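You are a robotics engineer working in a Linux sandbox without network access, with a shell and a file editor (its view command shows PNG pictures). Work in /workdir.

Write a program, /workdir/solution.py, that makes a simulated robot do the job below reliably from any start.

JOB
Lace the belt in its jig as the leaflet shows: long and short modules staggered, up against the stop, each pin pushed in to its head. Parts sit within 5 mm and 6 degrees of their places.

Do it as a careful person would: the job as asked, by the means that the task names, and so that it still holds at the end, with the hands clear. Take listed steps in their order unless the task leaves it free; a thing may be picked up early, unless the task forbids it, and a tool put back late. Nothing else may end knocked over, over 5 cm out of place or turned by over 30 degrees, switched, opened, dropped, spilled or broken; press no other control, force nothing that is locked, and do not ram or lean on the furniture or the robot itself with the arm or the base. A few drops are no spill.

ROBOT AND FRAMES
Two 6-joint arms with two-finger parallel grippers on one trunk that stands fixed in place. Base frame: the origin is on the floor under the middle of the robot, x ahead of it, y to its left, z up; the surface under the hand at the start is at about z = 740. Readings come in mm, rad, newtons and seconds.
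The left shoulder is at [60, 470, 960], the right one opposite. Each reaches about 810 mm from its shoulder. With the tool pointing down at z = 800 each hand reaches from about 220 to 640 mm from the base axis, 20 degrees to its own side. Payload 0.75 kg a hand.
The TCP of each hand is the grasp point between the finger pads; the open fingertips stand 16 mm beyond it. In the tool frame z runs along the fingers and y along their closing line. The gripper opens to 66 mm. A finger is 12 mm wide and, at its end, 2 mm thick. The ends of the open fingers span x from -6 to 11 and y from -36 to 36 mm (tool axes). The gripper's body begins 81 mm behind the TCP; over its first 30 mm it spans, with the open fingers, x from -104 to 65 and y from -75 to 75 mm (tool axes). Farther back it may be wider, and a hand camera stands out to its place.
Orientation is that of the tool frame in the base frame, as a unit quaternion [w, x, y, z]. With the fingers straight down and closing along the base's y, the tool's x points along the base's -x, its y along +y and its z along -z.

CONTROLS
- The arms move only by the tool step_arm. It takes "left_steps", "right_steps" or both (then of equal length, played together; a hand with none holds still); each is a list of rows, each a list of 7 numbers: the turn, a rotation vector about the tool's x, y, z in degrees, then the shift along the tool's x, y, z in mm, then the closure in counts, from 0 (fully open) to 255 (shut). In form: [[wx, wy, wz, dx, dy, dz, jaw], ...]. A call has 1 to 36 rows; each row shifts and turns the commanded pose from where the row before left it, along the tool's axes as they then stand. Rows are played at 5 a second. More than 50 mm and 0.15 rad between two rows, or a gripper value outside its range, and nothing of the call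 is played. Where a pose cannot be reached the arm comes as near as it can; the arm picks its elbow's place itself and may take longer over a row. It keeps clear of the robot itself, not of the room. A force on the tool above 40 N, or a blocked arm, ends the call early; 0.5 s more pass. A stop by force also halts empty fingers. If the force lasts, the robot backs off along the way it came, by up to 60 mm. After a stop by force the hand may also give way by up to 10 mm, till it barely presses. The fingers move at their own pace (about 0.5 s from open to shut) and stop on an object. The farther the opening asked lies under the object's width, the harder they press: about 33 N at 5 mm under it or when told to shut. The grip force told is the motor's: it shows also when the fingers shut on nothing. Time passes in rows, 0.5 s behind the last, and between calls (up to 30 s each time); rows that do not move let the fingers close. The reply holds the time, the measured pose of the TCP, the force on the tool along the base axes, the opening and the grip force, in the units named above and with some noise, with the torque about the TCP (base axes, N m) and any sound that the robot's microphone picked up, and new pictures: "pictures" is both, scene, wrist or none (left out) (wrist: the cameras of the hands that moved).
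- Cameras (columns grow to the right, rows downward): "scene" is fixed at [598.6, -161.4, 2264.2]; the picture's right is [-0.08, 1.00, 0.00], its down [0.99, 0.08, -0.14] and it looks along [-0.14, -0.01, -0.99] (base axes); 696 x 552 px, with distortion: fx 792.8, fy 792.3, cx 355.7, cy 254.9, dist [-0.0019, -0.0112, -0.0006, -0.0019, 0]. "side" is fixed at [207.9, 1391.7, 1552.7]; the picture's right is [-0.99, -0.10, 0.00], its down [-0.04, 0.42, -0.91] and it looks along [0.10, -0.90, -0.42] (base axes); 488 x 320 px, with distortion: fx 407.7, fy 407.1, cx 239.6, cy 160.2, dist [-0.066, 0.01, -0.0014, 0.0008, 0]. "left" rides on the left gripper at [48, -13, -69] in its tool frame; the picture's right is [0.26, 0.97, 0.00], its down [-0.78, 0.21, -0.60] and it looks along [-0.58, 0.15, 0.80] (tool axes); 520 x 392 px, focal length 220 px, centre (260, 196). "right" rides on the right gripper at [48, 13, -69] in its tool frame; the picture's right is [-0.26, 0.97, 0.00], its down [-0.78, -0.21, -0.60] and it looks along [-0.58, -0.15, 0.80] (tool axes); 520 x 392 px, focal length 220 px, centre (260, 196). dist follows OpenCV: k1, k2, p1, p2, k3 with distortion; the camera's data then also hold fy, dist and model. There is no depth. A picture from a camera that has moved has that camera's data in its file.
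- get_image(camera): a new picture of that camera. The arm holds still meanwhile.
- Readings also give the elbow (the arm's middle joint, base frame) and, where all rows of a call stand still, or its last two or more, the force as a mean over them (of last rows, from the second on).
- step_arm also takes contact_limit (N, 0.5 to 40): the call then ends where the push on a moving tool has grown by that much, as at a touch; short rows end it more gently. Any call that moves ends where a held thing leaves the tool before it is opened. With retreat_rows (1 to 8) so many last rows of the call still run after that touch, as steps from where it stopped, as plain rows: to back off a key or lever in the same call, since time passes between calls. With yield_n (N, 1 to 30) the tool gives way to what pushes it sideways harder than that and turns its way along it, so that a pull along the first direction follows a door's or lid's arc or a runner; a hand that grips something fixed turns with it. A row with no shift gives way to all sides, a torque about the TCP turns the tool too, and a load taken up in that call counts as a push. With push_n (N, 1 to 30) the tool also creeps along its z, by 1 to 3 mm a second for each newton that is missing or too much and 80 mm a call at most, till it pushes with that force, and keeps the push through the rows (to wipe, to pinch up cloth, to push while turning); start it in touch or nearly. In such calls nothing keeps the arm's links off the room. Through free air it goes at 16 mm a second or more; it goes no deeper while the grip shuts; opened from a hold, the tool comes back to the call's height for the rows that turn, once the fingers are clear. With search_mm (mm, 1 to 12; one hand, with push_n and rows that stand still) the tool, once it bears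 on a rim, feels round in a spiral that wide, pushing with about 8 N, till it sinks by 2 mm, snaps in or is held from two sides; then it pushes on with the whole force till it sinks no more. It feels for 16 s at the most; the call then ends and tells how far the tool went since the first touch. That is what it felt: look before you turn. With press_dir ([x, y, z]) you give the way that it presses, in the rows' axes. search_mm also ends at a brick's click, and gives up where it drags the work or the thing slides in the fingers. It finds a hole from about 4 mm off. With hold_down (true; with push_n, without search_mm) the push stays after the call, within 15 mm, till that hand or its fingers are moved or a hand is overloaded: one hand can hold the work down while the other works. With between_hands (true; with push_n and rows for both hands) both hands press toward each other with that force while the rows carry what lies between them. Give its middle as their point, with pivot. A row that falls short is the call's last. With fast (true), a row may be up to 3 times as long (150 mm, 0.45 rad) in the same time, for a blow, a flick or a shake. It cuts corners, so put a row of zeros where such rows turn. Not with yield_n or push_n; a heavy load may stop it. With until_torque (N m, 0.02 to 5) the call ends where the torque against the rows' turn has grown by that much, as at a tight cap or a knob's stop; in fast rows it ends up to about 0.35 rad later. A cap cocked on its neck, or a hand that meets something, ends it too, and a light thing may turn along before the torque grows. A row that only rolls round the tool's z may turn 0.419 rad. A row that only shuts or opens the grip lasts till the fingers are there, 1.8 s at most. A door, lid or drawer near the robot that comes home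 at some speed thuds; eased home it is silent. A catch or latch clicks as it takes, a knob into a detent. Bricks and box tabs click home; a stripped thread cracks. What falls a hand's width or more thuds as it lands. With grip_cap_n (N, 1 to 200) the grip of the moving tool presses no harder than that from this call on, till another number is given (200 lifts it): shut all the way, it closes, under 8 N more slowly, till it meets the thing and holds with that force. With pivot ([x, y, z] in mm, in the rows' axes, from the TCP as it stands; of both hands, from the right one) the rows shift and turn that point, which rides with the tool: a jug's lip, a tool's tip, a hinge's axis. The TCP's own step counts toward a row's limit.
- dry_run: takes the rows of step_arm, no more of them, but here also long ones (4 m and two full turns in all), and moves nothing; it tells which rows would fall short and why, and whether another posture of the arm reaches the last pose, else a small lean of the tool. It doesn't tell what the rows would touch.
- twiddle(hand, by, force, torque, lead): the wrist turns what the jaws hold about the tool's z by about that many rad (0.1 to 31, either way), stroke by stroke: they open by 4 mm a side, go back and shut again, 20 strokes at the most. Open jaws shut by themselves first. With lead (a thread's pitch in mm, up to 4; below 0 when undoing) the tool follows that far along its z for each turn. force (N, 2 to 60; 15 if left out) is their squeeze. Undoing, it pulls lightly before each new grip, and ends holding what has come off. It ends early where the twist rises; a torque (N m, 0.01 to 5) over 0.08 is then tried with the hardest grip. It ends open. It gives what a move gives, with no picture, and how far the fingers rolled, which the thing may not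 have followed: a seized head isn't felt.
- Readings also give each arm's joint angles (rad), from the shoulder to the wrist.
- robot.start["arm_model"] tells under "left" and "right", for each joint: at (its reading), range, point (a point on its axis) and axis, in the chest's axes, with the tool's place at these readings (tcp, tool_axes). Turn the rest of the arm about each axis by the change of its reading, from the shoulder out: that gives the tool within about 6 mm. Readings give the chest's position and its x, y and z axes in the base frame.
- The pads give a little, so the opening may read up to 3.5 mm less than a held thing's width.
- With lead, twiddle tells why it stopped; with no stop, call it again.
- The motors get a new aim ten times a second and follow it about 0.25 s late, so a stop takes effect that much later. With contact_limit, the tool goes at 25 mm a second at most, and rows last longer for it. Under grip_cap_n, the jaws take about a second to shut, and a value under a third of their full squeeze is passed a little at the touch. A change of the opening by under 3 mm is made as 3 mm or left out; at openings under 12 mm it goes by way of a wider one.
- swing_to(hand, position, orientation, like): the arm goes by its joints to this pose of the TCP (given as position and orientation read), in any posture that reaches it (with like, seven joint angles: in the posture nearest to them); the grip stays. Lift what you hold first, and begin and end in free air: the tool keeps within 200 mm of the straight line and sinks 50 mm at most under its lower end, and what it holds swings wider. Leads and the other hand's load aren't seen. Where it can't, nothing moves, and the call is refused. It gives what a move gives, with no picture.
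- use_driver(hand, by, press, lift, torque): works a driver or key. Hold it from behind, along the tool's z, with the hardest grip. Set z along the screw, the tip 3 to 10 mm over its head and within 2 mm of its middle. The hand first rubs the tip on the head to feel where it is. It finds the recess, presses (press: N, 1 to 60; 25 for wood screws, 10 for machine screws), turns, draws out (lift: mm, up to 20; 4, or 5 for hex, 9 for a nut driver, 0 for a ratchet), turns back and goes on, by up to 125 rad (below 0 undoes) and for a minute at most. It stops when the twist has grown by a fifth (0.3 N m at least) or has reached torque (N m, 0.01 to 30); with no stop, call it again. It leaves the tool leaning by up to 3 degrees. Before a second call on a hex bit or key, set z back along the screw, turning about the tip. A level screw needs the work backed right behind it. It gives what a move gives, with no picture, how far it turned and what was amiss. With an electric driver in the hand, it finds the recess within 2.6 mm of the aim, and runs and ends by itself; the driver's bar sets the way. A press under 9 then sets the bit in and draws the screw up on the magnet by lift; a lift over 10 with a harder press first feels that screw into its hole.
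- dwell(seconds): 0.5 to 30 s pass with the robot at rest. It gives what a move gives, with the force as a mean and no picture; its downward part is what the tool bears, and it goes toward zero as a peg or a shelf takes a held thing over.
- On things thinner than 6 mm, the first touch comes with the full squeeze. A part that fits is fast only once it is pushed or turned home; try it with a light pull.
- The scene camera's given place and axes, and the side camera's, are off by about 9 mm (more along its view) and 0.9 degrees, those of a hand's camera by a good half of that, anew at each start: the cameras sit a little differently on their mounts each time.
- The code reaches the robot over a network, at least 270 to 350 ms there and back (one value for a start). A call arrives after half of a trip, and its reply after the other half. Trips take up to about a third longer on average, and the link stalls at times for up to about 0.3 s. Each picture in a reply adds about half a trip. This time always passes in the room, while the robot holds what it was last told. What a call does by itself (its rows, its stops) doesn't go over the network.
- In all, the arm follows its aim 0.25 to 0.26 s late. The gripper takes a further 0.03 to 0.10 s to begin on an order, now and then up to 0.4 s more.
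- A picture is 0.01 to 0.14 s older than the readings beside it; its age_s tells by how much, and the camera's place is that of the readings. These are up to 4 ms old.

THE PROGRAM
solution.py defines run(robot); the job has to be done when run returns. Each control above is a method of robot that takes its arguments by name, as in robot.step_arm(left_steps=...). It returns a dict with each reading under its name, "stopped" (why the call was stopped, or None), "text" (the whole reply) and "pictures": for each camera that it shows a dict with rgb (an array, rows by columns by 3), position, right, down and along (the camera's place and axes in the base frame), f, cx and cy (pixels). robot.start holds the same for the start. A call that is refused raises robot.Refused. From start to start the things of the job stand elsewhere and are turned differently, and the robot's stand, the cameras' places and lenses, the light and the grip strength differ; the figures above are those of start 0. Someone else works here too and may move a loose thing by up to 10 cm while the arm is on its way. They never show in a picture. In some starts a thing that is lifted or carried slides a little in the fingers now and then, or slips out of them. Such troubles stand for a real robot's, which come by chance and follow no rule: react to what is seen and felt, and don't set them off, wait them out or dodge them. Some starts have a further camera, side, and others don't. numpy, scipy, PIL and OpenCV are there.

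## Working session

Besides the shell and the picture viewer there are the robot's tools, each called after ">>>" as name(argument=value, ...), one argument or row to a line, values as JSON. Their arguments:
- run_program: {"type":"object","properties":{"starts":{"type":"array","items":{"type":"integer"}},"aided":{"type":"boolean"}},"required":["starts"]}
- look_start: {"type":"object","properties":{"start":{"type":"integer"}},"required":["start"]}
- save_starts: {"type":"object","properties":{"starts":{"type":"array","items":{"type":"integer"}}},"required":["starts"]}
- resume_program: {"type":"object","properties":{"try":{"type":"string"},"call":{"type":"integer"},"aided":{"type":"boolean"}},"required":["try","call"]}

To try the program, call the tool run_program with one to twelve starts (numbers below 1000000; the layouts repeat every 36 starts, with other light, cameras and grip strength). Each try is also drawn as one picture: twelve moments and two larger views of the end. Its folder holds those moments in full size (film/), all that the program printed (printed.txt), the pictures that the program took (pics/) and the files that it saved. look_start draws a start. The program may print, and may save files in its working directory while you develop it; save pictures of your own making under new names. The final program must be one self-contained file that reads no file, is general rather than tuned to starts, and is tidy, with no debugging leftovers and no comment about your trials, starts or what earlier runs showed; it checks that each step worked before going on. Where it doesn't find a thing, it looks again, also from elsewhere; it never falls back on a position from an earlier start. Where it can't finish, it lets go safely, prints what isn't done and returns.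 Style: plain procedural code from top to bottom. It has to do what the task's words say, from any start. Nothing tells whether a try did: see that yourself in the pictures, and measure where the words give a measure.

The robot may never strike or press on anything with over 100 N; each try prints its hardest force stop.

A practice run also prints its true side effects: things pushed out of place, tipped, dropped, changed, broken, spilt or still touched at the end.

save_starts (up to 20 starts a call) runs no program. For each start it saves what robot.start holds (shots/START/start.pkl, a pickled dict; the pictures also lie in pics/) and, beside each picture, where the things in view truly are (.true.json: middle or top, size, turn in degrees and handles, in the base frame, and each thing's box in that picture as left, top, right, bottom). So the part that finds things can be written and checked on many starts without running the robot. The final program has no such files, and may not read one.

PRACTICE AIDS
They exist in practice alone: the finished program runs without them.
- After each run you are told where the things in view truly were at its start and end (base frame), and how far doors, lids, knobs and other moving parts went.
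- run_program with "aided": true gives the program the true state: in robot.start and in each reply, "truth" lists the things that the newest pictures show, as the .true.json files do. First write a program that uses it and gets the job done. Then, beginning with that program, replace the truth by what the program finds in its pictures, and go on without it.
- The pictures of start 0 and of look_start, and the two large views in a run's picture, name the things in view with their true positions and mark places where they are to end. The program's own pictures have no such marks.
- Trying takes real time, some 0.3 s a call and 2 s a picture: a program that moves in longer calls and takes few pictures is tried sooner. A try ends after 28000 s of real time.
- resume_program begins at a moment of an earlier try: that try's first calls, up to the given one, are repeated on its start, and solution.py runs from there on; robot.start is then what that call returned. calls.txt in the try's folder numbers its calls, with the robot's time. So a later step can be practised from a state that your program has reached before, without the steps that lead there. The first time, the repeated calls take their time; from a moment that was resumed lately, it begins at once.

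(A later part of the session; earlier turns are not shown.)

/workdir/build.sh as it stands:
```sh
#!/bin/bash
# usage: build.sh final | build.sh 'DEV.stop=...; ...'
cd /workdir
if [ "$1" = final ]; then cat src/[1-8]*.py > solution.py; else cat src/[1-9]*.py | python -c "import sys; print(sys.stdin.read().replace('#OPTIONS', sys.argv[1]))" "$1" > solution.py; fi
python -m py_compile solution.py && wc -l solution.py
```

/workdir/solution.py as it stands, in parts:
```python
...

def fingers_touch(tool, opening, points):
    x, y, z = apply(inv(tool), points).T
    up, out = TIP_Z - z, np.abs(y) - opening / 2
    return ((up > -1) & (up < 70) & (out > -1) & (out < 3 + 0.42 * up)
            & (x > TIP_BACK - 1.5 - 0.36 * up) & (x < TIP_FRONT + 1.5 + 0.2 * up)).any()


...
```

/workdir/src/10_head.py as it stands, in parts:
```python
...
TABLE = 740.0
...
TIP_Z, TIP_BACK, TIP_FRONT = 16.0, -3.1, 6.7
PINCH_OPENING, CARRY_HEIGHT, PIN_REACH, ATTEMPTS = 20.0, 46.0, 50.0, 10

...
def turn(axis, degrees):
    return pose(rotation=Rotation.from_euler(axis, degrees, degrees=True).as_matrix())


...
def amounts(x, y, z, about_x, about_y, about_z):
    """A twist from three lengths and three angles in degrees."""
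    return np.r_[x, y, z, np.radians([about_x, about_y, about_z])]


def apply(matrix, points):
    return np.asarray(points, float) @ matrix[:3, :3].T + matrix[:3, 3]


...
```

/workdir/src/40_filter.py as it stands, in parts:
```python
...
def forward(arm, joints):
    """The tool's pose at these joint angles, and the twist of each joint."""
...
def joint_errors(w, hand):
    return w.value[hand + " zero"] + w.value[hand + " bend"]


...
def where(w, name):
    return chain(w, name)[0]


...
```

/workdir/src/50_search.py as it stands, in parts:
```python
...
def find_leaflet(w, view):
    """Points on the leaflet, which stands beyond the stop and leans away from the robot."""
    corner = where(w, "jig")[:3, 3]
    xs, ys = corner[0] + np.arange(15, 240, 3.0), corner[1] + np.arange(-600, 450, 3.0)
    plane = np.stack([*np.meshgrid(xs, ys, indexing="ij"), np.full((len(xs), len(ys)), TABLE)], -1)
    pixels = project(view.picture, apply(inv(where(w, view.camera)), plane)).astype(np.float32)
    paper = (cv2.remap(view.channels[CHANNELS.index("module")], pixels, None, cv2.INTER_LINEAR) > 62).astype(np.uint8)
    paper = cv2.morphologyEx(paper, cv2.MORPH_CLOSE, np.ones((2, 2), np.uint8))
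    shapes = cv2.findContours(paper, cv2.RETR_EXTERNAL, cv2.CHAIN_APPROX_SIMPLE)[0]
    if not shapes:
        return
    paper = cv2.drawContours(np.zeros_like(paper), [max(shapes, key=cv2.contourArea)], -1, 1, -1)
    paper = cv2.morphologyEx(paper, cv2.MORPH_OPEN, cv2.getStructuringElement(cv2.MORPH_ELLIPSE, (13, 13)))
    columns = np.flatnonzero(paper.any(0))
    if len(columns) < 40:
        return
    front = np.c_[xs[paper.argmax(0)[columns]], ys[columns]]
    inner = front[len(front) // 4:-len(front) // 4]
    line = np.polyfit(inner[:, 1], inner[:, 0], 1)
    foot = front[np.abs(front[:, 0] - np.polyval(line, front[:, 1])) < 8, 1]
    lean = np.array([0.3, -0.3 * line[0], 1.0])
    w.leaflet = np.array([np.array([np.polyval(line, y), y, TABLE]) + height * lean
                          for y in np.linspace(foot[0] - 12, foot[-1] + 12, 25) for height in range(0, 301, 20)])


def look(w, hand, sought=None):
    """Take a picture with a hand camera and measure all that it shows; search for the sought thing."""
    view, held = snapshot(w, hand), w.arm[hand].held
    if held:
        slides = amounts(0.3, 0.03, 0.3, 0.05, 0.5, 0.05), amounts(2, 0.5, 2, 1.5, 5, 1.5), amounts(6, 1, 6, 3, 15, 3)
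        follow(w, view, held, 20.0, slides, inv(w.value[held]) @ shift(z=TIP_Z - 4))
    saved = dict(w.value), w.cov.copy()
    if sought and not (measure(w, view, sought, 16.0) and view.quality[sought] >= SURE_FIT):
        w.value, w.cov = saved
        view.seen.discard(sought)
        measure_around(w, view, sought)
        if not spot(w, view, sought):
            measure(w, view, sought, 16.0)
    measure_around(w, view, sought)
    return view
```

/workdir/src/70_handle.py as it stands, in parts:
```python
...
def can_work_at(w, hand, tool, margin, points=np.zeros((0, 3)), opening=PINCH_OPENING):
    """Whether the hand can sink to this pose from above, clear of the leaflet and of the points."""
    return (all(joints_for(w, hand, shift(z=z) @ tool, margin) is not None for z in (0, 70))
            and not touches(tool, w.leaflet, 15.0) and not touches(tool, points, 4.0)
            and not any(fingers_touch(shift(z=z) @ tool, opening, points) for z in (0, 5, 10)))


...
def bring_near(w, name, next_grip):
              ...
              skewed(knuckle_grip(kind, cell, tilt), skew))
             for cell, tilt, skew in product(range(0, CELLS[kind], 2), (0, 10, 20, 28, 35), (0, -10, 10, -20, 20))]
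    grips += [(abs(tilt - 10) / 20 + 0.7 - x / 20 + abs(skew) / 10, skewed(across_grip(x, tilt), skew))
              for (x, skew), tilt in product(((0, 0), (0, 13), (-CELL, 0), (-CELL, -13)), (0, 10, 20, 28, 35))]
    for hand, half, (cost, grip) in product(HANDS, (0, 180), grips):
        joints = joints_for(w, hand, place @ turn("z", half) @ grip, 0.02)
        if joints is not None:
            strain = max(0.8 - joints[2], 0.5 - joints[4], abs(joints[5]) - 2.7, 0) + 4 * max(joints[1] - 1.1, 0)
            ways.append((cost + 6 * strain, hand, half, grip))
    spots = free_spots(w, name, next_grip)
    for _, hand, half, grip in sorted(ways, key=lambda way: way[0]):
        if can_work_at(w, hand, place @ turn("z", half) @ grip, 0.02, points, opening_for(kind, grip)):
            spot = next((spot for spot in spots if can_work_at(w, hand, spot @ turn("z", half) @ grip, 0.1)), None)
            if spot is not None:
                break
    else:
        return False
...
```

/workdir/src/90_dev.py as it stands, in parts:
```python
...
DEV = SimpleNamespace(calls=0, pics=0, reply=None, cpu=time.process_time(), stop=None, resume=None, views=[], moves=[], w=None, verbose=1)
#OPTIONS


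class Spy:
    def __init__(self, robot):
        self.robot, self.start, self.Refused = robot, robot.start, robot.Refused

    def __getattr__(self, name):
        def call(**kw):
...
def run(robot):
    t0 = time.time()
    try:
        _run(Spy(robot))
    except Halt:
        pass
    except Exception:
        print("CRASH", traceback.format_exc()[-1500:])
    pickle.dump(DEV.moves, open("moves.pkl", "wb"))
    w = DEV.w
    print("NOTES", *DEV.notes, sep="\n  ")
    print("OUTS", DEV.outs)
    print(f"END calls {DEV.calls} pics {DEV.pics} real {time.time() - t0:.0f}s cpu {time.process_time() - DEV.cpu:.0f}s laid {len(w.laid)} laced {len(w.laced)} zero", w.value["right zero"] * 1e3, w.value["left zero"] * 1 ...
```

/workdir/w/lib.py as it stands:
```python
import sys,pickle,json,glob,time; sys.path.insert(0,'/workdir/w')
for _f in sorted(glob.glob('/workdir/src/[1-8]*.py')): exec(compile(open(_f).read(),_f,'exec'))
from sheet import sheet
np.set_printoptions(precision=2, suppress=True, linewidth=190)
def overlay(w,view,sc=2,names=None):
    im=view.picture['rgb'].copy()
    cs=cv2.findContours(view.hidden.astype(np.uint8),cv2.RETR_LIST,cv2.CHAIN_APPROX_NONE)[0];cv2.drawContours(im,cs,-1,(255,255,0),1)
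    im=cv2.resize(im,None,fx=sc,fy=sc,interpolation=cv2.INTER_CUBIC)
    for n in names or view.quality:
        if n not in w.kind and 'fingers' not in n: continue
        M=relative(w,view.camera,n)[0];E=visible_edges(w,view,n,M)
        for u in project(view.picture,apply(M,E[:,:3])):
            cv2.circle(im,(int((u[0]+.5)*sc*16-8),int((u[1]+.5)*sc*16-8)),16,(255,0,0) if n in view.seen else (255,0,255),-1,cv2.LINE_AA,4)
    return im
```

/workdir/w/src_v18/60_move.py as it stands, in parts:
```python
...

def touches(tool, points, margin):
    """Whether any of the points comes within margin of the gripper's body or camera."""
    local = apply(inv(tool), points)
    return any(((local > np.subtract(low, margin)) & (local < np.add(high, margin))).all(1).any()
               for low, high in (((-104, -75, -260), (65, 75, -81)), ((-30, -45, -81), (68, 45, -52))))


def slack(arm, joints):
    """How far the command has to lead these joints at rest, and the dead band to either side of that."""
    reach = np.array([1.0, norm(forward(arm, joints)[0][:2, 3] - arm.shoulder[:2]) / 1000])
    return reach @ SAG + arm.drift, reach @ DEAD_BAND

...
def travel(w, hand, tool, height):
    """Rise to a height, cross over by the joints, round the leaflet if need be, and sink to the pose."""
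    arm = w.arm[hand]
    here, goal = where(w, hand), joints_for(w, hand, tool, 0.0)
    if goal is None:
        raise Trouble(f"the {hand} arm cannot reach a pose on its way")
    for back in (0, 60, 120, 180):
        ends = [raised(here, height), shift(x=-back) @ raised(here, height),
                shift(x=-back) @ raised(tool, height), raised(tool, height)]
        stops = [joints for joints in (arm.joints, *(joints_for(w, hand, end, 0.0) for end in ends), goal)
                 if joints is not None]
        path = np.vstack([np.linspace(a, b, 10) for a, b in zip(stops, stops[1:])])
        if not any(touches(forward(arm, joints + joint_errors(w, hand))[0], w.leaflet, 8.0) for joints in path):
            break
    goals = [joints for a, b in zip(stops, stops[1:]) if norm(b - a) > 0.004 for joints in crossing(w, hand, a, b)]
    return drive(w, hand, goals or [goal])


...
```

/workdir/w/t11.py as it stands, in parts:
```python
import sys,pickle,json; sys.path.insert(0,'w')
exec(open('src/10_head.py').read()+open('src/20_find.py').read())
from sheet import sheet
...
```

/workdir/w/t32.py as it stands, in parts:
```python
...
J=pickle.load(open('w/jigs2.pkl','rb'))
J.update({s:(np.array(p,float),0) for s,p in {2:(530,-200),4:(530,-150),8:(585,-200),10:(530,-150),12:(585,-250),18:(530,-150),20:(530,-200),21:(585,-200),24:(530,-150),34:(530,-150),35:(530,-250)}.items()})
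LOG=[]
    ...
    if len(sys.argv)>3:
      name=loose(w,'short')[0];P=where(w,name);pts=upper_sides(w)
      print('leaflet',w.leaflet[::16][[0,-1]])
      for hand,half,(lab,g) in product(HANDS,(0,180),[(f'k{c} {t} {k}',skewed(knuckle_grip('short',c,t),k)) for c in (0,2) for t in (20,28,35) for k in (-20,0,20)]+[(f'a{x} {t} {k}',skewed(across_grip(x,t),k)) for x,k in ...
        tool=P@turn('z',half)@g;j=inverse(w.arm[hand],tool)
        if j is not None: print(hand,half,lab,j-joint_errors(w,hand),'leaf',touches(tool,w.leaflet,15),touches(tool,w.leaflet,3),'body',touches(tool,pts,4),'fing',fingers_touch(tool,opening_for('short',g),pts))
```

View /workdir/w/a.png

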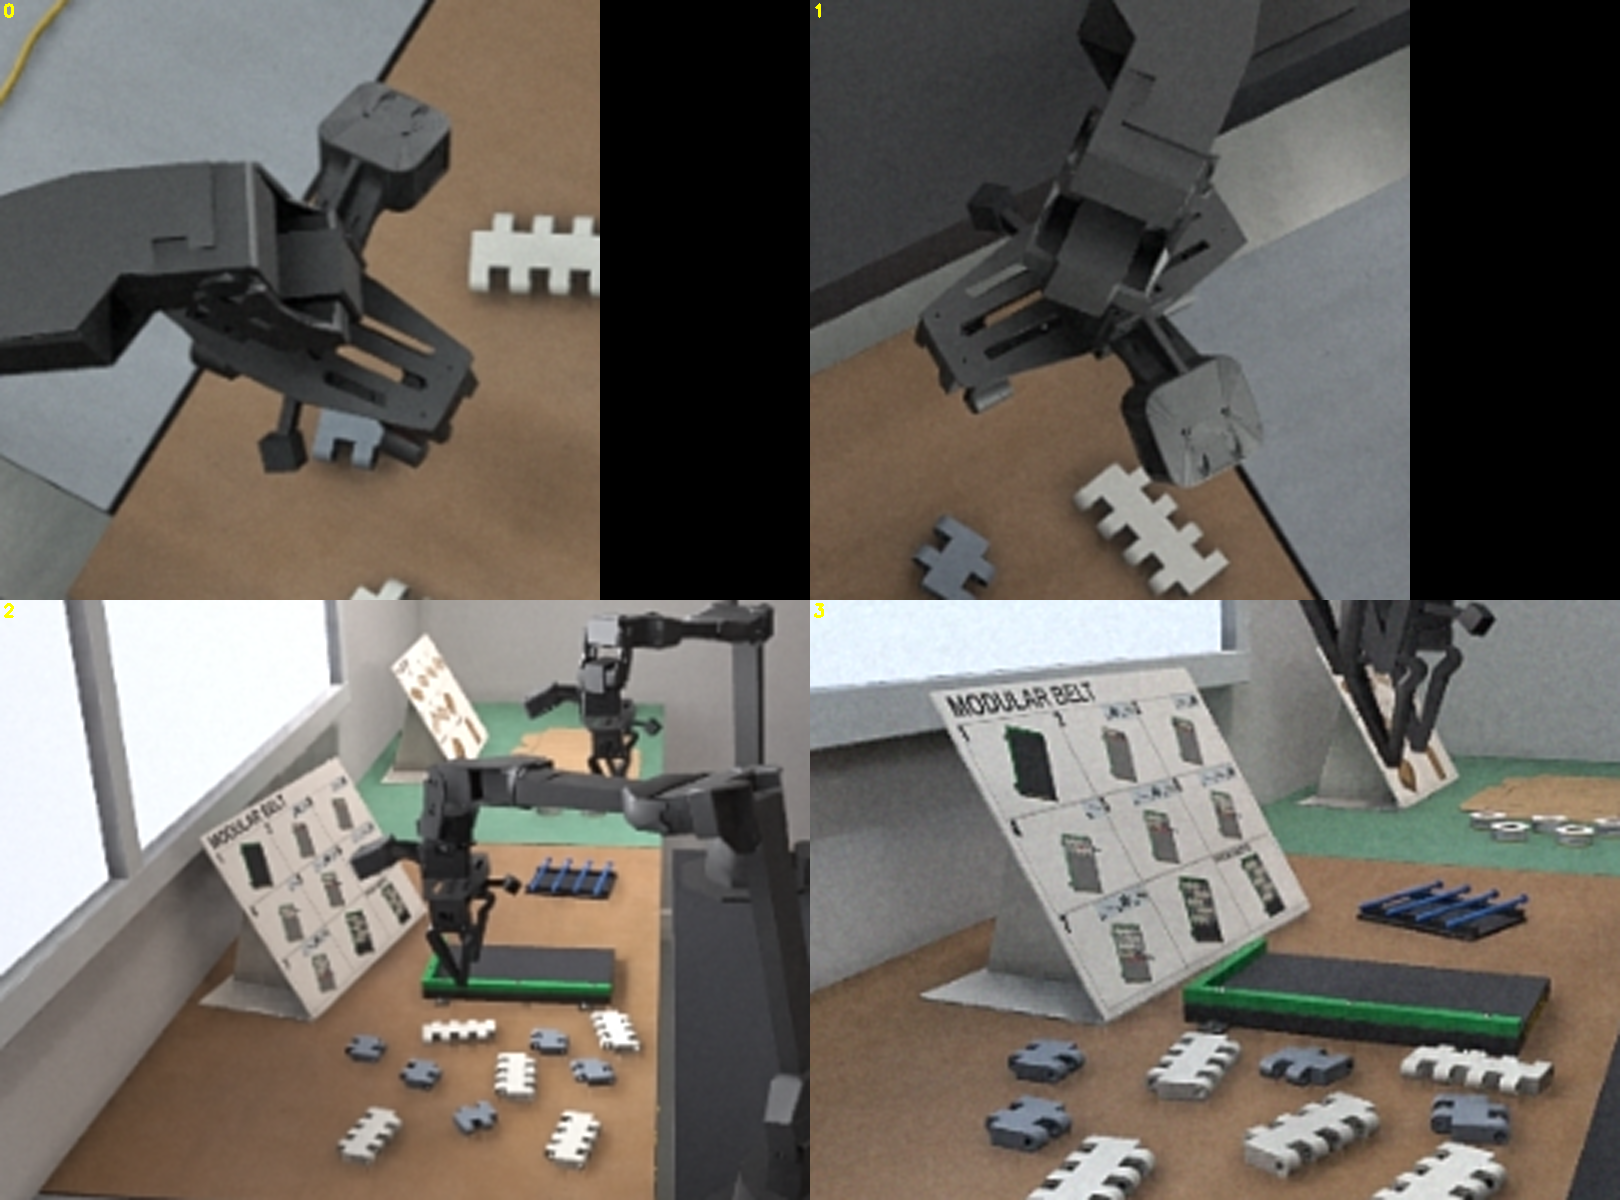

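```bash
cd /workdir && python - <<'E'
def sub(fn,a,b,n=1):
    s=open(fn).read();assert s.count(a)>=1,(fn,a);open(fn,'w').write(s.replace(a,b) if n==0 else s.replace(a,b,n))
def between(fn,a,b,new):
    s=open(fn).read();i=s.index(a);j=s.index(b,i);open(fn,'w').write(s[:i]+new+s[j:])
sub('src/10_head.py','''PINCH_OPENING, CARRY''','''# Boxes in the tool frame round the fingers' roots, their rail, the stalk behind, the camera and the wrist.
GRIPPER = np.array([((-40, -70, -81), (22, 70, -40)), ((-42, -78, -125), (40, 78, -81)),
                    ((-104, -25, -125), (0, 25, -81)), ((0, -35, -125), (82, 35, -52)),
                    ((-55, -55, -260), (55, 55, -125))])
PINCH_OPENING, CARRY''')
between('src/60_move.py','def touches','def fingers_touch','''def touches(tool, points, margin):
    """Whether any of the points comes within margin of the gripper's body."""
    local = apply(inv(tool), points)
    return any(((local > low - margin) & (local < high + margin)).all(1).any() for low, high in GRIPPER)


def near_leaflet(w, tool, margin):
    return "jig" in w.kind and touches(inv(where(w, "jig")) @ tool, w.leaflet, margin)


''')
sub('src/60_move.py','if not any(touches(forward(arm, joints + joint_errors(w, hand))[0], w.leaflet, 8.0) for joints in path):','if not any(near_leaflet(w, forward(arm, joints + joint_errors(w, hand))[0], 6.0) for joints in path):')
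sub('src/70_handle.py','and not touches(tool, w.leaflet, 15.0) and','and not near_leaflet(w, tool, 9.0) and')
sub('src/50_search.py','"""Points on the leaflet, which stands beyond the stop and leans away from the robot."""','"""Points, in the jig\'s frame, on the leaflet, which stands beyond the stop and leans away from the robot."""')
between('src/50_search.py','    lean = np.array([0.3','def look(','''    lean = np.array([0.55, -0.55 * line[0], 1.0])
    points = [np.array([np.polyval(line, y), y, TABLE]) + height * lean
              for y in np.linspace(foot[0] - 8, foot[-1] + 8, 36) for height in range(0, 271, 10)]
    w.leaflet = apply(inv(where(w, "jig")), points)


''')
E
sed -i "s/touches(tool,w.leaflet,15),touches(tool,w.leaflet,3)/[m for m in (0,5,10,15,20) if not near_leaflet(w,tool,m)][-1:]/; s/print('leaflet',w.leaflet\[::16\]\[\[0,-1\]\])/print(apply(where(w,'jig'),w.leaflet[::28][[0,-1]]))/; s/8:(585,-200)/8:(530,-300)/; s/name=loose(w,'short')\[0\]/name=w.laid.get((4,1)) or loose(w,'short')[0]/" w/t32.py
(python w/t32.py 'range(0,36,2)' 0.07 > w/o0.txt 2>&1 & python w/t32.py 'range(1,36,2)' 0.07 > w/o1.txt 2>&1; wait); sort -n w/o0.txt w/o1.txt | grep -E 'FAIL|^(29|32|8|3|19|33) '
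```

```text
3 [ 527. -102.] rr l>rr>rp l>r[l t10 c-90 0.89]>rp [l t35 c77 1.18]>rl>rp l>rl>rp  13s
8 [ 530. -300.] rr rrp rrp rrp [l t35 c10 1.12]>r[l t10 c-90 1.08]>rp  9s
19 [530. -96.] rr r[l t28 c0 1.11]>rp l>r[l t35 c-20 1.12]>rp l>rl>rp l>r[l t35 c-77 1.19]>rp  11s
29 [ 533. -304.] rr rrp rrp l>rrp l>r FAIL no short module was found within reach [([684.0, -158.0], 34)] 13s
32 [ 528. -199.] rr rrp rl>rp l>rl>rp l>r FAIL no short module was found within reach [([577.0, -98.0], 40)] 20s
33 [ 531. -100.] rr l>r[l t28 c0 1.08]>rp l>rl>rp [l t35 c-90 1.19]>rl>rp l>rl>rp  12s
```

```bash
cd /workdir && python w/t32.py '[29,32]' 0.0 v
```

```text
29 [ 533. -304.] rr rrp rrp l>rrp [l t10 c-90 1.09]>r FAIL no short module was found within reach [([684.0, -158.0], 34)] 13s
[[ 691.91 -639.    740.  ]
 [ 658.62 -206.    740.  ]]
right 0 a0 28 0 [0.44 1.27 0.49 0.09 0.9  2.95] leaf [] body False fing False
right 0 a0 35 0 [0.44 1.14 0.8  0.16 0.6  2.88] leaf [] body False fing False
right 0 a0 40 0 [0.43 1.1  0.94 0.25 0.42 2.78] leaf [] body False fing False
right 0 a0 35 13 [0.39 1.19 0.71 0.37 0.71 2.49] leaf [] body False fing False
right 0 a0 40 13 [0.38 1.14 0.85 0.54 0.57 2.33] leaf [] body False fing False
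right 0 a-12.5 24 0 [0.44 1.27 0.47 0.07 0.98 2.96] leaf [] body False fing False
right 0 a-12.5 28 0 [0.44 1.17 0.7  0.1  0.79 2.93] leaf [] body False fing False
right 0 a-12.5 35 0 [0.43 1.08 0.93 0.18 0.53 2.85] leaf [] body False fing False
right 0 a-12.5 40 0 [0.43 1.05 1.05 0.29 0.37 2.74] leaf [] body False fing False
right 0 a-12.5 24 -13 [ 0.48  1.27  0.48 -0.05  0.98 -3.01] leaf [0] body False fing False
right 0 a-12.5 28 -13 [ 0.48  1.17  0.7  -0.07  0.78 -2.99] leaf [0] body False fing False
right 0 a-12.5 35 -13 [ 0.48  1.08  0.93 -0.13  0.52 -2.93] leaf [5] body False fing False
right 0 a-12.5 40 -13 [ 0.49  1.04  1.05 -0.22  0.36 -2.85] leaf [5] body False fing False
32 [ 528. -199.] rr rrp rl>rp l>rl>rp l>r FAIL no short module was found within reach [([577.0, -98.0], 40)] 19s
[[ 602.28 -576.    740.  ]
 [ 578.31 -146.    740.  ]]
right 0 a0 20 0 [0.61 1.03 0.94 0.04 0.82 3.04] leaf [] body False fing False
right 0 a0 24 0 [0.61 0.99 1.05 0.06 0.68 3.02] leaf [] body False fing False
right 0 a0 28 0 [0.61 0.95 1.15 0.08 0.55 3.  ] leaf [0] body False fing False
right 0 a0 35 0 [0.61 0.91 1.3  0.16 0.33 2.91] leaf [0] body True fing False
right 0 a0 40 0 [0.6  0.89 1.38 0.34 0.18 2.74] leaf [5] body True fing False
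right 0 a0 20 13 [0.59 1.05 0.9  0.15 0.86 2.72] leaf [] body False fing False
right 0 a0 24 13 [0.58 1.   1.02 0.21 0.73 2.67] leaf [] body False fing False
right 0 a0 28 13 [0.57 0.97 1.12 0.29 0.61 2.59] leaf [] body False fing False
right 0 a0 35 13 [0.55 0.93 1.25 0.52 0.43 2.35] leaf [] body True fing False
right 0 a0 40 13 [0.54 0.91 1.34 0.82 0.33 2.05] leaf [] body True fing False
right 0 a-12.5 20 0 [0.61 0.98 1.04 0.04 0.77 3.03] leaf [0] body False fing False
right 0 a-12.5 24 0 [0.61 0.94 1.15 0.06 0.64 3.01] leaf [0] body False fing False
right 0 a-12.5 28 0 [0.61 0.91 1.24 0.09 0.51 2.99] leaf [5] body False fing False
right 0 a-12.5 35 0 [0.6  0.87 1.37 0.19 0.29 2.88] leaf [5] body True fing False
right 0 a-12.5 40 0 [0.6  0.86 1.45 0.43 0.15 2.64] leaf [5] body True fing False
right 0 a-12.5 20 -13 [ 0.64  0.98  1.04 -0.08  0.78 -2.92] leaf [5] body False fing False
right 0 a-12.5 24 -13 [ 0.65  0.94  1.14 -0.12  0.65 -2.89] leaf [10] body False fing False
right 0 a-12.5 28 -13 [ 0.65  0.91  1.23 -0.17  0.52 -2.83] leaf [10] body True fing False
right 0 a-12.5 35 -13 [ 0.66  0.88  1.36 -0.35  0.32 -2.65] leaf [15] body True fing False
right 0 a-12.5 40 -13 [ 0.67  0.86  1.44 -0.71  0.19 -2.3 ] leaf [15] body True fing False
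right 180 k2 28 20 [ 0.81  1.27  0.5  -0.5   1.29 -1.68] leaf [20] body False fing True
right 180 k2 35 20 [ 0.85  1.25  0.58 -0.64  1.25 -1.58] leaf [20] body False fing True
```

```bash
cd /workdir && python - <<'E'
def sub(fn,a,b,n=1):
    s=open(fn).read();assert s.count(a)>=1,(fn,a);open(fn,'w').write(s.replace(a,b) if n==0 else s.replace(a,b,n))
sub('src/10_head.py','((-40, -70, -81), (22, 70, -40))','((-40, -70, -81), (16, 70, -46))')
sub('src/70_handle.py','not near_leaflet(w, tool, 9.0)','not near_leaflet(w, tool, 4.0)')
sub('src/60_move.py','[0], 6.0) for joints in path','[0], 8.0) for joints in path')
sub('src/70_handle.py','''            ways.append((cost + 6 * strain, hand, half, grip))''','''            ways.append((cost + 6 * strain + 3 * near_leaflet(w, place @ turn("z", half) @ grip, 15.0), hand, half, grip))''')
E
(python w/t32.py '[29,32,3,19,33,0]' 0.07 > w/o0.txt 2>&1 & python w/t32.py '[29,32,30,22,2,34]' -0.07 > w/o1.txt 2>&1; wait); cat w/o0.txt w/o1.txt; ./build.sh ''
```

```text
29 [ 533. -304.] rr rrp rrp l>rrp l>r[r t35 c-90 1.12]>rp  12s
32 [ 528. -199.] rr rrp r[r t28 c77 0.95]>rp l>rl>rp l>rl>rp  13s
3 [ 527. -102.] rr l>rr>rp l>r[l t10 c-90 0.89]>rp [l t35 c77 1.18]>rl>rp l>rl>rp  11s
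19 [530. -96.] rr r[l t28 c0 1.11]>rp l>r[l t35 c-20 1.12]>rp l>rl>rp l>r[l t35 c-77 1.19]>rp  11s
33 [ 531. -100.] rr l>r[l t28 c0 1.08]>rp l>rl>rp [l t35 c-90 1.19]>rl>rp l>rl>rp  12s
0 [ 528. -201.] rr rrp rl>rp [l t35 c-20 1.16]>rl>rp [l t10 c-90 0.96]>rl>rp  14s
29 [ 533. -304.] rr rrp rrp l>rrp l>r[r t35 c-90 1.12]>rp  12s
32 [ 528. -199.] rr rrp r[r t28 c77 0.95]>rp l>rl>rp l>rl>rp  13s
30 [ 527. -300.] rr rrp rrp [r t20 c-10 0.92]>rrp l>rl>rp  11s
22 [ 584. -146.] rr r[l t28 c0 1.11]>rp l>rl>rp [l t28 c10 1.04]>rl>rp20 l>rl>rp10  13s
2 [ 530. -200.] rr l>rl>rp [l t35 c0 1.08]>rl>rp l>rl>rp l>r[l t35 c0 1.07]>rp20  22s
34 [ 530. -150.] rr rl>rp [r t28 c-90 1.03]>rl>rp l>rl>rp l>r[l t28 c-90 1.10]>rp20  16s
1691 solution.py
```

>>> run_program(
  starts=[29,32,19,22],
  aided=true,
)

```text
start 29: the program ran to its end; ended at 138 s after 46 calls; force stops 0; side effects: none; picture: runs/019_start29/film.png
truly, at the start (base frame, mm): long belt module middle [270.0, 14.0, 747.0], turned -93.0 degrees; short belt module middle [282.0, -86.0, 747.0], turned -105.0 degrees; long belt module middle [289.0, -196.0, 747.0], turned -102.0 degrees; short belt module middle [372.0, 116.0, 747.0], turned 107.0 degrees; hinge pin middle [366.0, -717.0, 759.0], turned -68.0 degrees; long belt module middle [423.0, -106.0, 747.0], turned -93.0 degrees; short belt module middle [399.0, -212.0, 747.0], turned -70.0 degrees; hinge pin middle [401.0, -703.0, 759.0], turned -68.0 degrees; long belt module middle [525.0, 67.0, 747.0], turned 116.0 degrees; short belt module middle [507.0, -84.0, 747.0], turned -111.0 degrees; hinge pin middle [436.0, -689.0, 759.0], turned -68.0 degrees; long belt module middle [506.0, -227.0, 747.0], turned 13.0 degrees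; short belt module middle [684.0, -158.0, 747.0], turned 34.0 degrees; hinge pin middle [472.0, -674.0, 759.0], turned -68.0 degrees; pin rest middle [417.0, -693.0, 750.0], turned -68.0 degrees; belt leaflet middle [761.0, -431.0, 873.0], turned -86.0 degrees
truly, at the end (base frame, mm): long belt module middle [270.0, 14.0, 747.0], turned -93.0 degrees; short belt module middle [282.0, -86.0, 747.0], turned -105.0 degrees; long belt module middle [504.0, -352.0, 765.0], turned 90.0 degrees; short belt module middle [372.0, 116.0, 747.0], turned 107.0 degrees; hinge pin middle [366.0, -717.0, 759.0], turned -68.0 degrees; long belt module middle [423.0, -106.0, 747.0], turned -93.0 degrees; short belt module middle [399.0, -212.0, 747.0], turned -70.0 degrees; hinge pin middle [401.0, -703.0, 759.0], turned -68.0 degrees; long belt module middle [525.0, 67.0, 747.0], turned 116.0 degrees; short belt module middle [507.0, -84.0, 747.0], turned -111.0 degrees; hinge pin middle [436.0, -689.0, 759.0], turned -68.0 degrees; long belt module middle [506.0, -227.0, 747.0], turned 13.0 degrees; short belt module middle [684.0, -158.0, 747.0], turned 34.0 degrees; hinge pin middle [472.0, -674.0, 759.0], turned -68.0 degrees; belt leaflet middle [761.0, -431.0, 873.0], turned -86.0 degrees
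9.7 | l2=100 jig=89 s1=97 s3=100 l1=96
  look 6 c26 r take long 2 at [ 288.2 -191.4  740. ] -101.2 o=19.7 | l2=99 jig=82 s3=100 l1=97
  look 7 c30 r check_load long 2 in jig [-103.6 -240.    25.8   -0.6   -0.2  169. ] hand [21.1 -6.5 23.6] o=10.6 | l2=99 jig=89 s1=90 s3=100 l1=95
  look 8 c33 r check_load long 2 in jig [ 54.8 -62.9  27.8  -0.    0.1  -0.3] hand [21.1 -6.4 23.6] o=10.6 | l2=99 jig=100 l1=100 s3=79 l4!41
  look 9 c35 r check_load long 2 in jig [ 53.2 -34.7   4.8   0.4  -0.1   0.3] hand [21.1 -6.4 23.6] o=10.6 | l2=100 jig=91 l1=100
  look 10 c37 r check_load long 2 in jig [ 51.3 -25.9   0.6  -0.3  -0.2   0.1] hand [21.1 -6.4 23.6] o=10.6 | l2=100 jig=98 l1=100
  look 11 c41 r release long 2 at [ 503.5 -343.6  758. ] -89.4 o=19.4 | l2=96 jig=97 l1=100
   belt 0L[ 1.4  0.1 -0.1]
== lay (0, 1) call 41 t=0 cpu=21
  take right short 3 [ 397.6 -205.9  740. ] -70 half 180 tip [-18.8 -21.2   3.7] tilt 14 close 0
CRASH Traceback (most recent call last):
  File "solution.py", line 1681, in run
    _run(Spy(robot))
    ~~~~^^^^^^^^^^^^
  File "solution.py", line 1517, in run
    persist(w, *steps[0][1:])
    ~~~~~~~^^^^^^^^^^^^^^^^^^
  File "solution.py", line 1490, in persist
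    return step(w, *arguments)
  File "solution.py", line 1670, in lay_module
    _lay(w, row, side)
    ~~~~^^^^^^^^^^^^^^
  File "solution.py", line 1563, in g
    r = f(*a, **k)
  File "solution.py", line 1317, in lay_module
    name = fetch_module(w, slot(row, side)[0], grip_for(w, row, side))
  File "solution.py", line 1201, in fetch_module
    take(w, "right", name, max(halves, key=lambda half: joints_for(w, "right", tools[half])[4]), grip)
    ~~~~^^^^^^^^^^^^^^^^^^^^^^^^^^^^^^^^^^^^^^^^^^^^^^^^^^^^^^^^^^^^^^^^^^^^^^^^^^^^^^^^^^^^^^^^^^^^^^
  File "solution.py", line 1563, in g
    r = f(*a, **k)
  File "solution.py", line 1032, in take
    view = look(w, hand, name)
  File "solution.py", line 1563, in g
    r = f(*a, **k)
  File "solution.py", line 755, in look
    measure_around(w, view, sought)
    ~~~~~~~~~~~~~~^^^^^^^^^^^^^^^^^
  File "solution.py", line 626, in measure_around
    pushed = [amounts(2.5, 2.5, 0, 0, 0, 2.5)] * (name in w.laid.values() and distance[name] < 150)
             ~~~~~~~~~~~~~~~~~~~~~~~~~~~~~~~~~~^~~~~~~~~~~~~~~~~~~~~~~~~~~~~~~~~~~~~~~~~~~~~~~~~~~~
TypeError: can't multiply sequence by non-int of type 'numpy.bool'

NOTES
OUTS {}
END calls 46 pics 11 real 83s cpu 21s laid 1 laced 0 zero [13.9  0.6 -0.8 10.6 -9.6 71.9] [ 0.  0.  0.  0.  0.  0.]

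start 32: the program ran to its end; ended at 177 s after 55 calls; force stops 0; side effects: none; picture: runs/019_start32/film.png
truly, at the start (base frame, mm): long belt module middle [399.0, 248.0, 747.0], turned 12.0 degrees; short belt module middle [256.0, 15.0, 747.0], turned -86.0 degrees; long belt module middle [272.0, -78.0, 747.0], turned -88.0 degrees; short belt module middle [361.0, 119.0, 747.0], turned 118.0 degrees; hinge pin middle [369.0, -533.0, 759.0], turned -98.0 degrees; long belt module middle [398.0, 24.0, 747.0], turned -153.0 degrees; short belt module middle [375.0, -121.0, 747.0], turned -80.0 degrees; hinge pin middle [406.0, -538.0, 759.0], turned -98.0 degrees; long belt module middle [584.0, 155.0, 747.0], turned -158.0 degrees; short belt module middle [509.0, 46.0, 747.0], turned -149.0 degrees; hinge pin middle [444.0, -543.0, 759.0], turned -98.0 degrees; long belt module middle [473.0, -92.0, 747.0], turned -96.0 degrees; short belt module middle [577.0, -98.0, 747.0], turned 40.0 degrees; hinge pin middle [481.0, -548.0, 759.0], turned -98.0 degrees
truly, at the end (base frame, mm): long belt module middle [399.0, 248.0, 747.0], turned 12.0 degrees; short belt module middle [256.0, 15.0, 747.0], turned -86.0 degrees; long belt module middle [504.0, -250.0, 765.0], turned 90.0 degrees; short belt module middle [361.0, 119.0, 747.0], turned 118.0 degrees; hinge pin middle [369.0, -533.0, 759.0], turned -98.0 degrees; long belt module middle [398.0, 24.0, 747.0], turned -153.0 degrees; short belt module middle [375.0, -121.0, 747.0], turned -80.0 degrees; hinge pin middle [406.0, -538.0, 759.0], turned -98.0 degrees; long belt module middle [584.0, 155.0, 747.0], turned -158.0 degrees; short belt module middle [509.0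, 46.0, 747.0], turned -149.0 degrees; hinge pin middle [444.0, -543.0, 759.0], turned -98.0 degrees; long belt module middle [473.0, -92.0, 747.0], turned -96.0 degrees; short belt module middle [577.0, -98.0, 747.0], turned 40.0 degrees; hinge pin middle [481.0, -548.0, 759.0], turned -98.0 degrees; belt leaflet middle [677.0, -368.0, 873.0], turned -87.0 degrees; pin rest middle [425.0, -537.0, 750.0], turned -98.0 degrees
at [275.8 -78.7 740. ] -88.5 o=19.9 | l5=100 s5=98 jig=80 l2=100
  look 6 c32 r take long 5 at [275.5 -78.6 740. ] -88.5 o=19.9 | l5=100 s5=97 l2=100
  look 7 c39 r check_load long 5 in jig [-120.8 -256.3   25.5    0.2    0.1 -178.2] hand [19.7 -6.3 24.1] o=10.6 | l5=100 s5=98 jig=86 l2=100
  look 8 c42 r check_load long 5 in jig [ 57.3 -62.9  28.6   0.3   0.1   0.2] hand [19.8 -6.3 24.1] o=10.6 | l5=99 jig=100 l2=92
  look 9 c44 r check_load long 5 in jig [ 52.8 -36.    4.6  -0.2  -0.2  -0.1] hand [19.7 -6.3 24.1] o=10.6 | l5=99 jig=92 l2=90
  look 10 c46 r check_load long 5 in jig [ 49.8 -25.8   0.4  -0.2  -0.3  -0. ] hand [19.7 -6.3 24.1] o=10.6 | l5=92 jig=93 l2=91
  look 11 c50 r release long 5 at [ 506.8 -250.7  758. ] -90.2 o=19.6 | l5=95 jig=99 l2=94
   belt 0L[ 0.1  0.1 -0. ]
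== lay (0, 1) call 50 t=0 cpu=33
  take right short 1 [ 378.4 -121.7  740. ] -80 half 180 tip [  6.2 -21.3   3.5] tilt 10 close 0
CRASH Traceback (most recent call last):
  File "solution.py", line 1681, in run
    _run(Spy(robot))
    ~~~~^^^^^^^^^^^^
  File "solution.py", line 1517, in run
    persist(w, *steps[0][1:])
    ~~~~~~~^^^^^^^^^^^^^^^^^^
  File "solution.py", line 1490, in persist
    return step(w, *arguments)
  File "solution.py", line 1670, in lay_module
    _lay(w, row, side)
    ~~~~^^^^^^^^^^^^^^
  File "solution.py", line 1563, in g
    r = f(*a, **k)
  File "solution.py", line 1317, in lay_module
    name = fetch_module(w, slot(row, side)[0], grip_for(w, row, side))
  File "solution.py", line 1201, in fetch_module
    take(w, "right", name, max(halves, key=lambda half: joints_for(w, "right", tools[half])[4]), grip)
    ~~~~^^^^^^^^^^^^^^^^^^^^^^^^^^^^^^^^^^^^^^^^^^^^^^^^^^^^^^^^^^^^^^^^^^^^^^^^^^^^^^^^^^^^^^^^^^^^^^
  File "solution.py", line 1563, in g
    r = f(*a, **k)
  File "solution.py", line 1032, in take
    view = look(w, hand, name)
  File "solution.py", line 1563, in g
    r = f(*a, **k)
  File "solution.py", line 755, in look
    measure_around(w, view, sought)
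    ~~~~~~~~~~~~~~^^^^^^^^^^^^^^^^^
  File "solution.py", line 626, in measure_around
    pushed = [amounts(2.5, 2.5, 0, 0, 0, 2.5)] * (name in w.laid.values() and distance[name] < 150)
             ~~~~~~~~~~~~~~~~~~~~~~~~~~~~~~~~~~^~~~~~~~~~~~~~~~~~~~~~~~~~~~~~~~~~~~~~~~~~~~~~~~~~~~
TypeError: can't multiply sequence by non-int of type 'numpy.bool'

NOTES
OUTS {}
END calls 55 pics 11 real 106s cpu 33s laid 1 laced 0 zero [  8.2   1.9  -2.5 -14.7 -19.4  27.1] [ 0.  0.  0.  0.  0.  0.]

start 19: the program ran to its end; ended at 166 s after 52 calls; force stops 0; side effects: none; picture: runs/019_start19/film.png
truly, at the start (base frame, mm): long belt module middle [279.0, 216.0, 747.0], turned -104.0 degrees; short belt module middle [241.0, 94.0, 747.0], turned -86.0 degrees; long belt module middle [249.0, -11.0, 747.0], turned -96.0 degrees; short belt module middle [362.0, 228.0, 747.0], turned -93.0 degrees; hinge pin middle [369.0, -532.0, 759.0], turned -123.0 degrees; long belt module middle [370.0, 122.0, 747.0], turned 95.0 degrees; short belt module middle [413.0, -21.0, 747.0], turned -78.0 degrees; hinge pin middle [401.0, -552.0, 759.0], turned -123.0 degrees; long belt module middle [464.0, 194.0, 747.0], turned -116.0 degrees; short belt module middle [666.0, 129.0, 747.0], turned -59.0 degrees; hinge pin middle [433.0, -573.0, 759.0], turned -123.0 degrees; long belt module middle [512.0, 5.0, 747.0], turned -94.0 degrees; short belt module middle [605.0, 47.0, 747.0], turned 107.0 degrees; hinge pin middle [465.0, -594.0, 759.0], turned -123.0 degrees
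truly, at the end (base frame, mm): long belt module middle [279.0, 216.0, 747.0], turned -104.0 degrees; short belt module middle [241.0, 94.0, 747.0], turned -86.0 degrees; long belt module middle [504.0, -150.0, 765.0], turned 90.0 degrees; short belt module middle [362.0, 228.0, 747.0], turned -93.0 degrees; hinge pin middle [369.0, -532.0, 759.0], turned -123.0 degrees; long belt module middle [370.0, 122.0, 747.0], turned 95.0 degrees; short belt module middle [413.0, -21.0, 747.0], turned -78.0 degrees; hinge pin middle [401.0, -552.0, 759.0], turned -123.0 degrees; long belt module middle [464.0, 194.0, 747.0], turned -116.0 degrees; short belt module middle [666.0, 129.0, 747.0], turned -59.0 degrees; hinge pin middle [433.0, -573.0, 759.0], turned -123.0 degrees; long belt module middle [512.0, 5.0, 747.0], turned -94.0 degrees; short belt module middle [605.0, 47.0, 747.0], turned 107.0 degrees; hinge pin middle [465.0, -594.0, 759.0], turned -123.0 degrees; belt leaflet middle [737.0, -260.0, 873.0], turned -79.0 degrees
-9.5 740. ] -95.7 o=19.8 | l1=100 s2=100 jig=57 s1=98
  look 6 c32 r take long 1 at [242.6  -9.8 740. ] -95.8 o=19.8 | l1=100 s2=100 jig=65 s1=96
  look 7 c37 r check_load long 1 in jig [ -89.3 -279.4   26.1   -0.8    0.4  173.8] hand [20.5 -6.4 21.7] o=10.6 | l1=98 s2=97 jig=69 s1=100
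  look 8 c40 r check_load long 1 in jig [ 59.9 -64.1  23.9  -3.5  -0.7   0.3] hand [20.1 -6.3 22.9] o=10.6 | l1=100 jig=100 s1=89 l4=100
  look 9 c42 r check_load long 1 in jig [ 52.  -35.5   6.3  -0.1  -0.   -0.2] hand [20.1 -6.3 22.9] o=10.6 | l1=100 jig=96 l4=95
  look 10 c44 r check_load long 1 in jig [ 49.  -25.8   1.2  -0.3   0.   -0. ] hand [20.  -6.3 22.9] o=10.6 | l1=99 jig=94 l4=96
  look 11 c48 r release long 1 at [ 499.8 -148.5  758. ] -89.6 o=19.6 | l1=100 jig=99 l4=99
   belt 0L[ 0.1  0.   0. ]
== lay (0, 1) call 48 t=0 cpu=33
  take right short 1 [408.7 -20.1 740. ] -77 half 0 tip [  6.2 -21.3   3.5] tilt 10 close 0
CRASH Traceback (most recent call last):
  File "solution.py", line 1681, in run
    _run(Spy(robot))
    ~~~~^^^^^^^^^^^^
  File "solution.py", line 1517, in run
    persist(w, *steps[0][1:])
    ~~~~~~~^^^^^^^^^^^^^^^^^^
  File "solution.py", line 1490, in persist
    return step(w, *arguments)
  File "solution.py", line 1670, in lay_module
    _lay(w, row, side)
    ~~~~^^^^^^^^^^^^^^
  File "solution.py", line 1563, in g
    r = f(*a, **k)
  File "solution.py", line 1317, in lay_module
    name = fetch_module(w, slot(row, side)[0], grip_for(w, row, side))
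  File "solution.py", line 1201, in fetch_module
    take(w, "right", name, max(halves, key=lambda half: joints_for(w, "right", tools[half])[4]), grip)
    ~~~~^^^^^^^^^^^^^^^^^^^^^^^^^^^^^^^^^^^^^^^^^^^^^^^^^^^^^^^^^^^^^^^^^^^^^^^^^^^^^^^^^^^^^^^^^^^^^^
  File "solution.py", line 1563, in g
    r = f(*a, **k)
  File "solution.py", line 1032, in take
    view = look(w, hand, name)
  File "solution.py", line 1563, in g
    r = f(*a, **k)
  File "solution.py", line 755, in look
    measure_around(w, view, sought)
    ~~~~~~~~~~~~~~^^^^^^^^^^^^^^^^^
  File "solution.py", line 626, in measure_around
    pushed = [amounts(2.5, 2.5, 0, 0, 0, 2.5)] * (name in w.laid.values() and distance[name] < 150)
             ~~~~~~~~~~~~~~~~~~~~~~~~~~~~~~~~~~^~~~~~~~~~~~~~~~~~~~~~~~~~~~~~~~~~~~~~~~~~~~~~~~~~~~
TypeError: can't multiply sequence by non-int of type 'numpy.bool'

NOTES
OUTS {}
END calls 52 pics 11 real 102s cpu 33s laid 1 laced 0 zero [ 31.3  10.6 -12.9 -60.4  11.9 -58.9] [ 0.  0.  0.  0.  0.  0.]

start 22: the program ran to its end; ended at 156 s after 50 calls; force stops 0; side effects: none; picture: runs/019_start22/film.png
truly, at the start (base frame, mm): long belt module middle [306.0, 176.0, 747.0], turned -90.0 degrees; short belt module middle [311.0, 74.0, 747.0], turned -101.0 degrees; long belt module middle [315.0, -41.0, 747.0], turned -88.0 degrees; short belt module middle [457.0, 252.0, 747.0], turned 160.0 degrees; hinge pin middle [532.0, -587.0, 759.0], turned -68.0 degrees; long belt module middle [423.0, 68.0, 747.0], turned -92.0 degrees; short belt module middle [430.0, -70.0, 747.0], turned 179.0 degrees; hinge pin middle [567.0, -573.0, 759.0], turned -68.0 degrees; long belt module middle [588.0, 280.0, 747.0], turned -12.0 degrees; short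 belt module middle [522.0, 105.0, 747.0], turned -80.0 degrees; hinge pin middle [603.0, -559.0, 759.0], turned -68.0 degrees; long belt module middle [521.0, -35.0, 747.0], turned 58.0 degrees; short belt module middle [626.0, 114.0, 747.0], turned 63.0 degrees; hinge pin middle [638.0, -544.0, 759.0], turned -68.0 degrees
truly, at the end (base frame, mm): long belt module middle [306.0, 176.0, 747.0], turned -90.0 degrees; short belt module middle [311.0, 74.0, 747.0], turned -101.0 degrees; long belt module middle [554.0, -199.0, 765.0], turned 90.0 degrees; short belt module middle [457.0, 252.0, 747.0], turned 160.0 degrees; hinge pin middle [532.0, -587.0, 759.0], turned -68.0 degrees; long belt module middle [423.0, 68.0, 747.0], turned -92.0 degrees; short belt module middle [430.0, -70.0, 747.0], turned 179.0 degrees; hinge pin middle [567.0, -573.0, 759.0], turned -68.0 degrees; long belt module middle [588.0, 280.0, 747.0], turned -12.0 degrees; short belt module middle [522.0, 105.0, 747.0], turned -80.0 degrees; hinge pin middle [603.0, -559.0, 759.0], turned -68.0 degrees; long belt module middle [521.0, -35.0, 747.0], turned 58.0 degrees; short belt module middle [626.0, 114.0, 747.0], turned 63.0 degrees; hinge pin middle [638.0, -544.0, 759.0], turned -68.0 degrees; belt leaflet middle [819.0, -185.0, 873.0], turned -88.0 degrees
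0. ] -88.4 o=20.0 | l5=100 s1=100 jig=82 s3=81 l1=100
  look 7 c30 r take long 5 at [319.5 -43.2 740. ] -88.4 o=20.0 | l5=100 s1=92 s3=83 l1=100
  look 8 c35 r check_load long 5 in jig [-107.7 -265.4   25.5    0.6   -1.2 -178.2] hand [20.2 -6.3 24.1] o=10.6 | l5=100 s1=100 jig=80 s3=100 l1=100
  look 9 c38 r check_load long 5 in jig [ 51.9 -59.5  28.8   0.5   0.3   0.8] hand [20.3 -6.3 24.1] o=10.6 | l5=100 jig=94 l1=97
  look 10 c40 r check_load long 5 in jig [ 52.3 -37.2   4.8  -0.2  -0.2  -0.3] hand [20.3 -6.3 24.1] o=10.6 | l5=98 jig=96 l1=88
  look 11 c42 r check_load long 5 in jig [ 49.2 -26.1   1.4  -0.4  -0.1  -0.2] hand [20.3 -6.3 24.1] o=10.6 | l5=98 jig=92 l1=71
  look 12 c46 r release long 5 at [ 555.  -205.1  758. ] -90.6 o=19.6 | l5=100 jig=100 l1=99
   belt 0L[-0.7  0.1 -0.1]
== lay (0, 1) call 46 t=0 cpu=21
  take right short 3 [433.6 -74.6 740. ] 178 half 0 tip [  6.2 -21.3   3.5] tilt 10 close 0
CRASH Traceback (most recent call last):
  File "solution.py", line 1681, in run
    _run(Spy(robot))
    ~~~~^^^^^^^^^^^^
  File "solution.py", line 1517, in run
    persist(w, *steps[0][1:])
    ~~~~~~~^^^^^^^^^^^^^^^^^^
  File "solution.py", line 1490, in persist
    return step(w, *arguments)
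  File "solution.py", line 1670, in lay_module
    _lay(w, row, side)
    ~~~~^^^^^^^^^^^^^^
  File "solution.py", line 1563, in g
    r = f(*a, **k)
  File "solution.py", line 1317, in lay_module
    name = fetch_module(w, slot(row, side)[0], grip_for(w, row, side))
  File "solution.py", line 1201, in fetch_module
    take(w, "right", name, max(halves, key=lambda half: joints_for(w, "right", tools[half])[4]), grip)
    ~~~~^^^^^^^^^^^^^^^^^^^^^^^^^^^^^^^^^^^^^^^^^^^^^^^^^^^^^^^^^^^^^^^^^^^^^^^^^^^^^^^^^^^^^^^^^^^^^^
  File "solution.py", line 1563, in g
    r = f(*a, **k)
  File "solution.py", line 1032, in take
    view = look(w, hand, name)
  File "solution.py", line 1563, in g
    r = f(*a, **k)
  File "solution.py", line 755, in look
    measure_around(w, view, sought)
    ~~~~~~~~~~~~~~^^^^^^^^^^^^^^^^^
  File "solution.py", line 626, in measure_around
    pushed = [amounts(2.5, 2.5, 0, 0, 0, 2.5)] * (name in w.laid.values() and distance[name] < 150)
             ~~~~~~~~~~~~~~~~~~~~~~~~~~~~~~~~~~^~~~~~~~~~~~~~~~~~~~~~~~~~~~~~~~~~~~~~~~~~~~~~~~~~~~
TypeError: can't multiply sequence by non-int of type 'numpy.bool'

NOTES
OUTS {}
END calls 50 pics 12 real 89s cpu 21s laid 1 laced 0 zero [ -5.9  11.  -17.  -31.   30.9  15.6] [ 0.  0.  0.  0.  0.  0.]
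```

```bash
cd /workdir && python - <<'E'
def sub(fn,a,b,n=1):
    s=open(fn).read();assert s.count(a)>=1,(fn,a);open(fn,'w').write(s.replace(a,b) if n==0 else s.replace(a,b,n))
sub('src/40_filter.py','''pushed = [amounts(2.5, 2.5, 0, 0, 0, 2.5)] * (name in w.laid.values() and distance[name] < 150)''','''pushed = [amounts(2.5, 2.5, 0, 0, 0, 2.5)] if name in w.laid.values() and distance[name] < 150 else []''')
sub('src/90_dev.py','''#OPTIONS
''','''#OPTIONS
_print, _log = print, open("log.txt", "w")


def print(*a, **k):
    k["flush"] = True
    _print(*a, **k, file=_log)
''')
sub('src/90_dev.py','print("CRASH", traceback.format_exc()[-1500:])','_print("CRASH", traceback.format_exc()[-600:])')
sub('src/90_dev.py','''    print("NOTES", *DEV.notes, sep="\\n  ")
    print("OUTS", DEV.outs)
    print(f"END''','''    _print("NOTES", *[n[:110] for n in DEV.notes[:14]], len(DEV.notes), sep="\\n  ")
    _print("OUTS", DEV.outs)
    _print(f"END''')
E
./build.sh ''; ls runs/019_start29; grep -n "\* (" src/[1-8]*.py | grep "\]" | cut -c1-170
```

```text
1697 solution.py
calls.txt
film
film.png
moves.pkl
pics
printed.txt
solution.py
state_18.pkl
state_41.pkl
views.pkl
src/20_find.py:17:                         y * gain + 2 * p2 * x * y + p1 * (r2 + 2 * y * y)], -1)
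src/20_find.py:79:    clear = cv2.remap(clear, pixels, None, cv2.INTER_NEAREST) * (points[..., 2] > 20).astype(np.float32)
src/30_edges.py:97:        x, y = (points + share[:, None] * (eye - points))[:, :2].T
src/30_edges.py:110:    normals = along[:, ::-1] * (-1, 1) / (norm(along, axis=1, keepdims=True) + 1e-9)
src/30_edges.py:146:    glow = 0.25 * (samples[0, 9] == CHANNELS.index("module"))
src/40_filter.py:44:        joints[joint] += np.arctan2(axis @ np.cross(now, goal), now @ goal - (axis @ now) * (axis @ goal))
src/40_filter.py:114:        jac = np.vstack([scale[:, None] * (adjoint(inv(frame)) @ twists), np.eye(6)])
src/50_search.py:29:    camera, level, places = where(w, view.camera), TABLE + PIN_REST * (kind == "pin"), []
src/50_search.py:47:    tumbled = [amounts(4, 4, 10, 12 * (kind in CELLS), 9, 2)] * (close and kind != "jig")
src/50_search.py:84:            anchor(w, view, name, kind, place @ turn("z", 180 * (kind == "pin" and place[1, 0] > 0)))
src/70_handle.py:43:            boxes = [(*box, top) for box in outline(kind)[0]] + [(0, JIG_WIDTH, -JIG_LENGTH, 0, 0)] * (kind == "jig")
src/80_job.py:116:    highs, depths = [], [0.0] * (row == 0)
src/80_job.py:283:    pin = steps[((blue - red > 0.25 * (blue + red) + 4).sum(1) >= 5)]
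src/80_job.py:384:        steps += [(f"pin {row}", lace_pin, row - 1)] * (row > 0)
```

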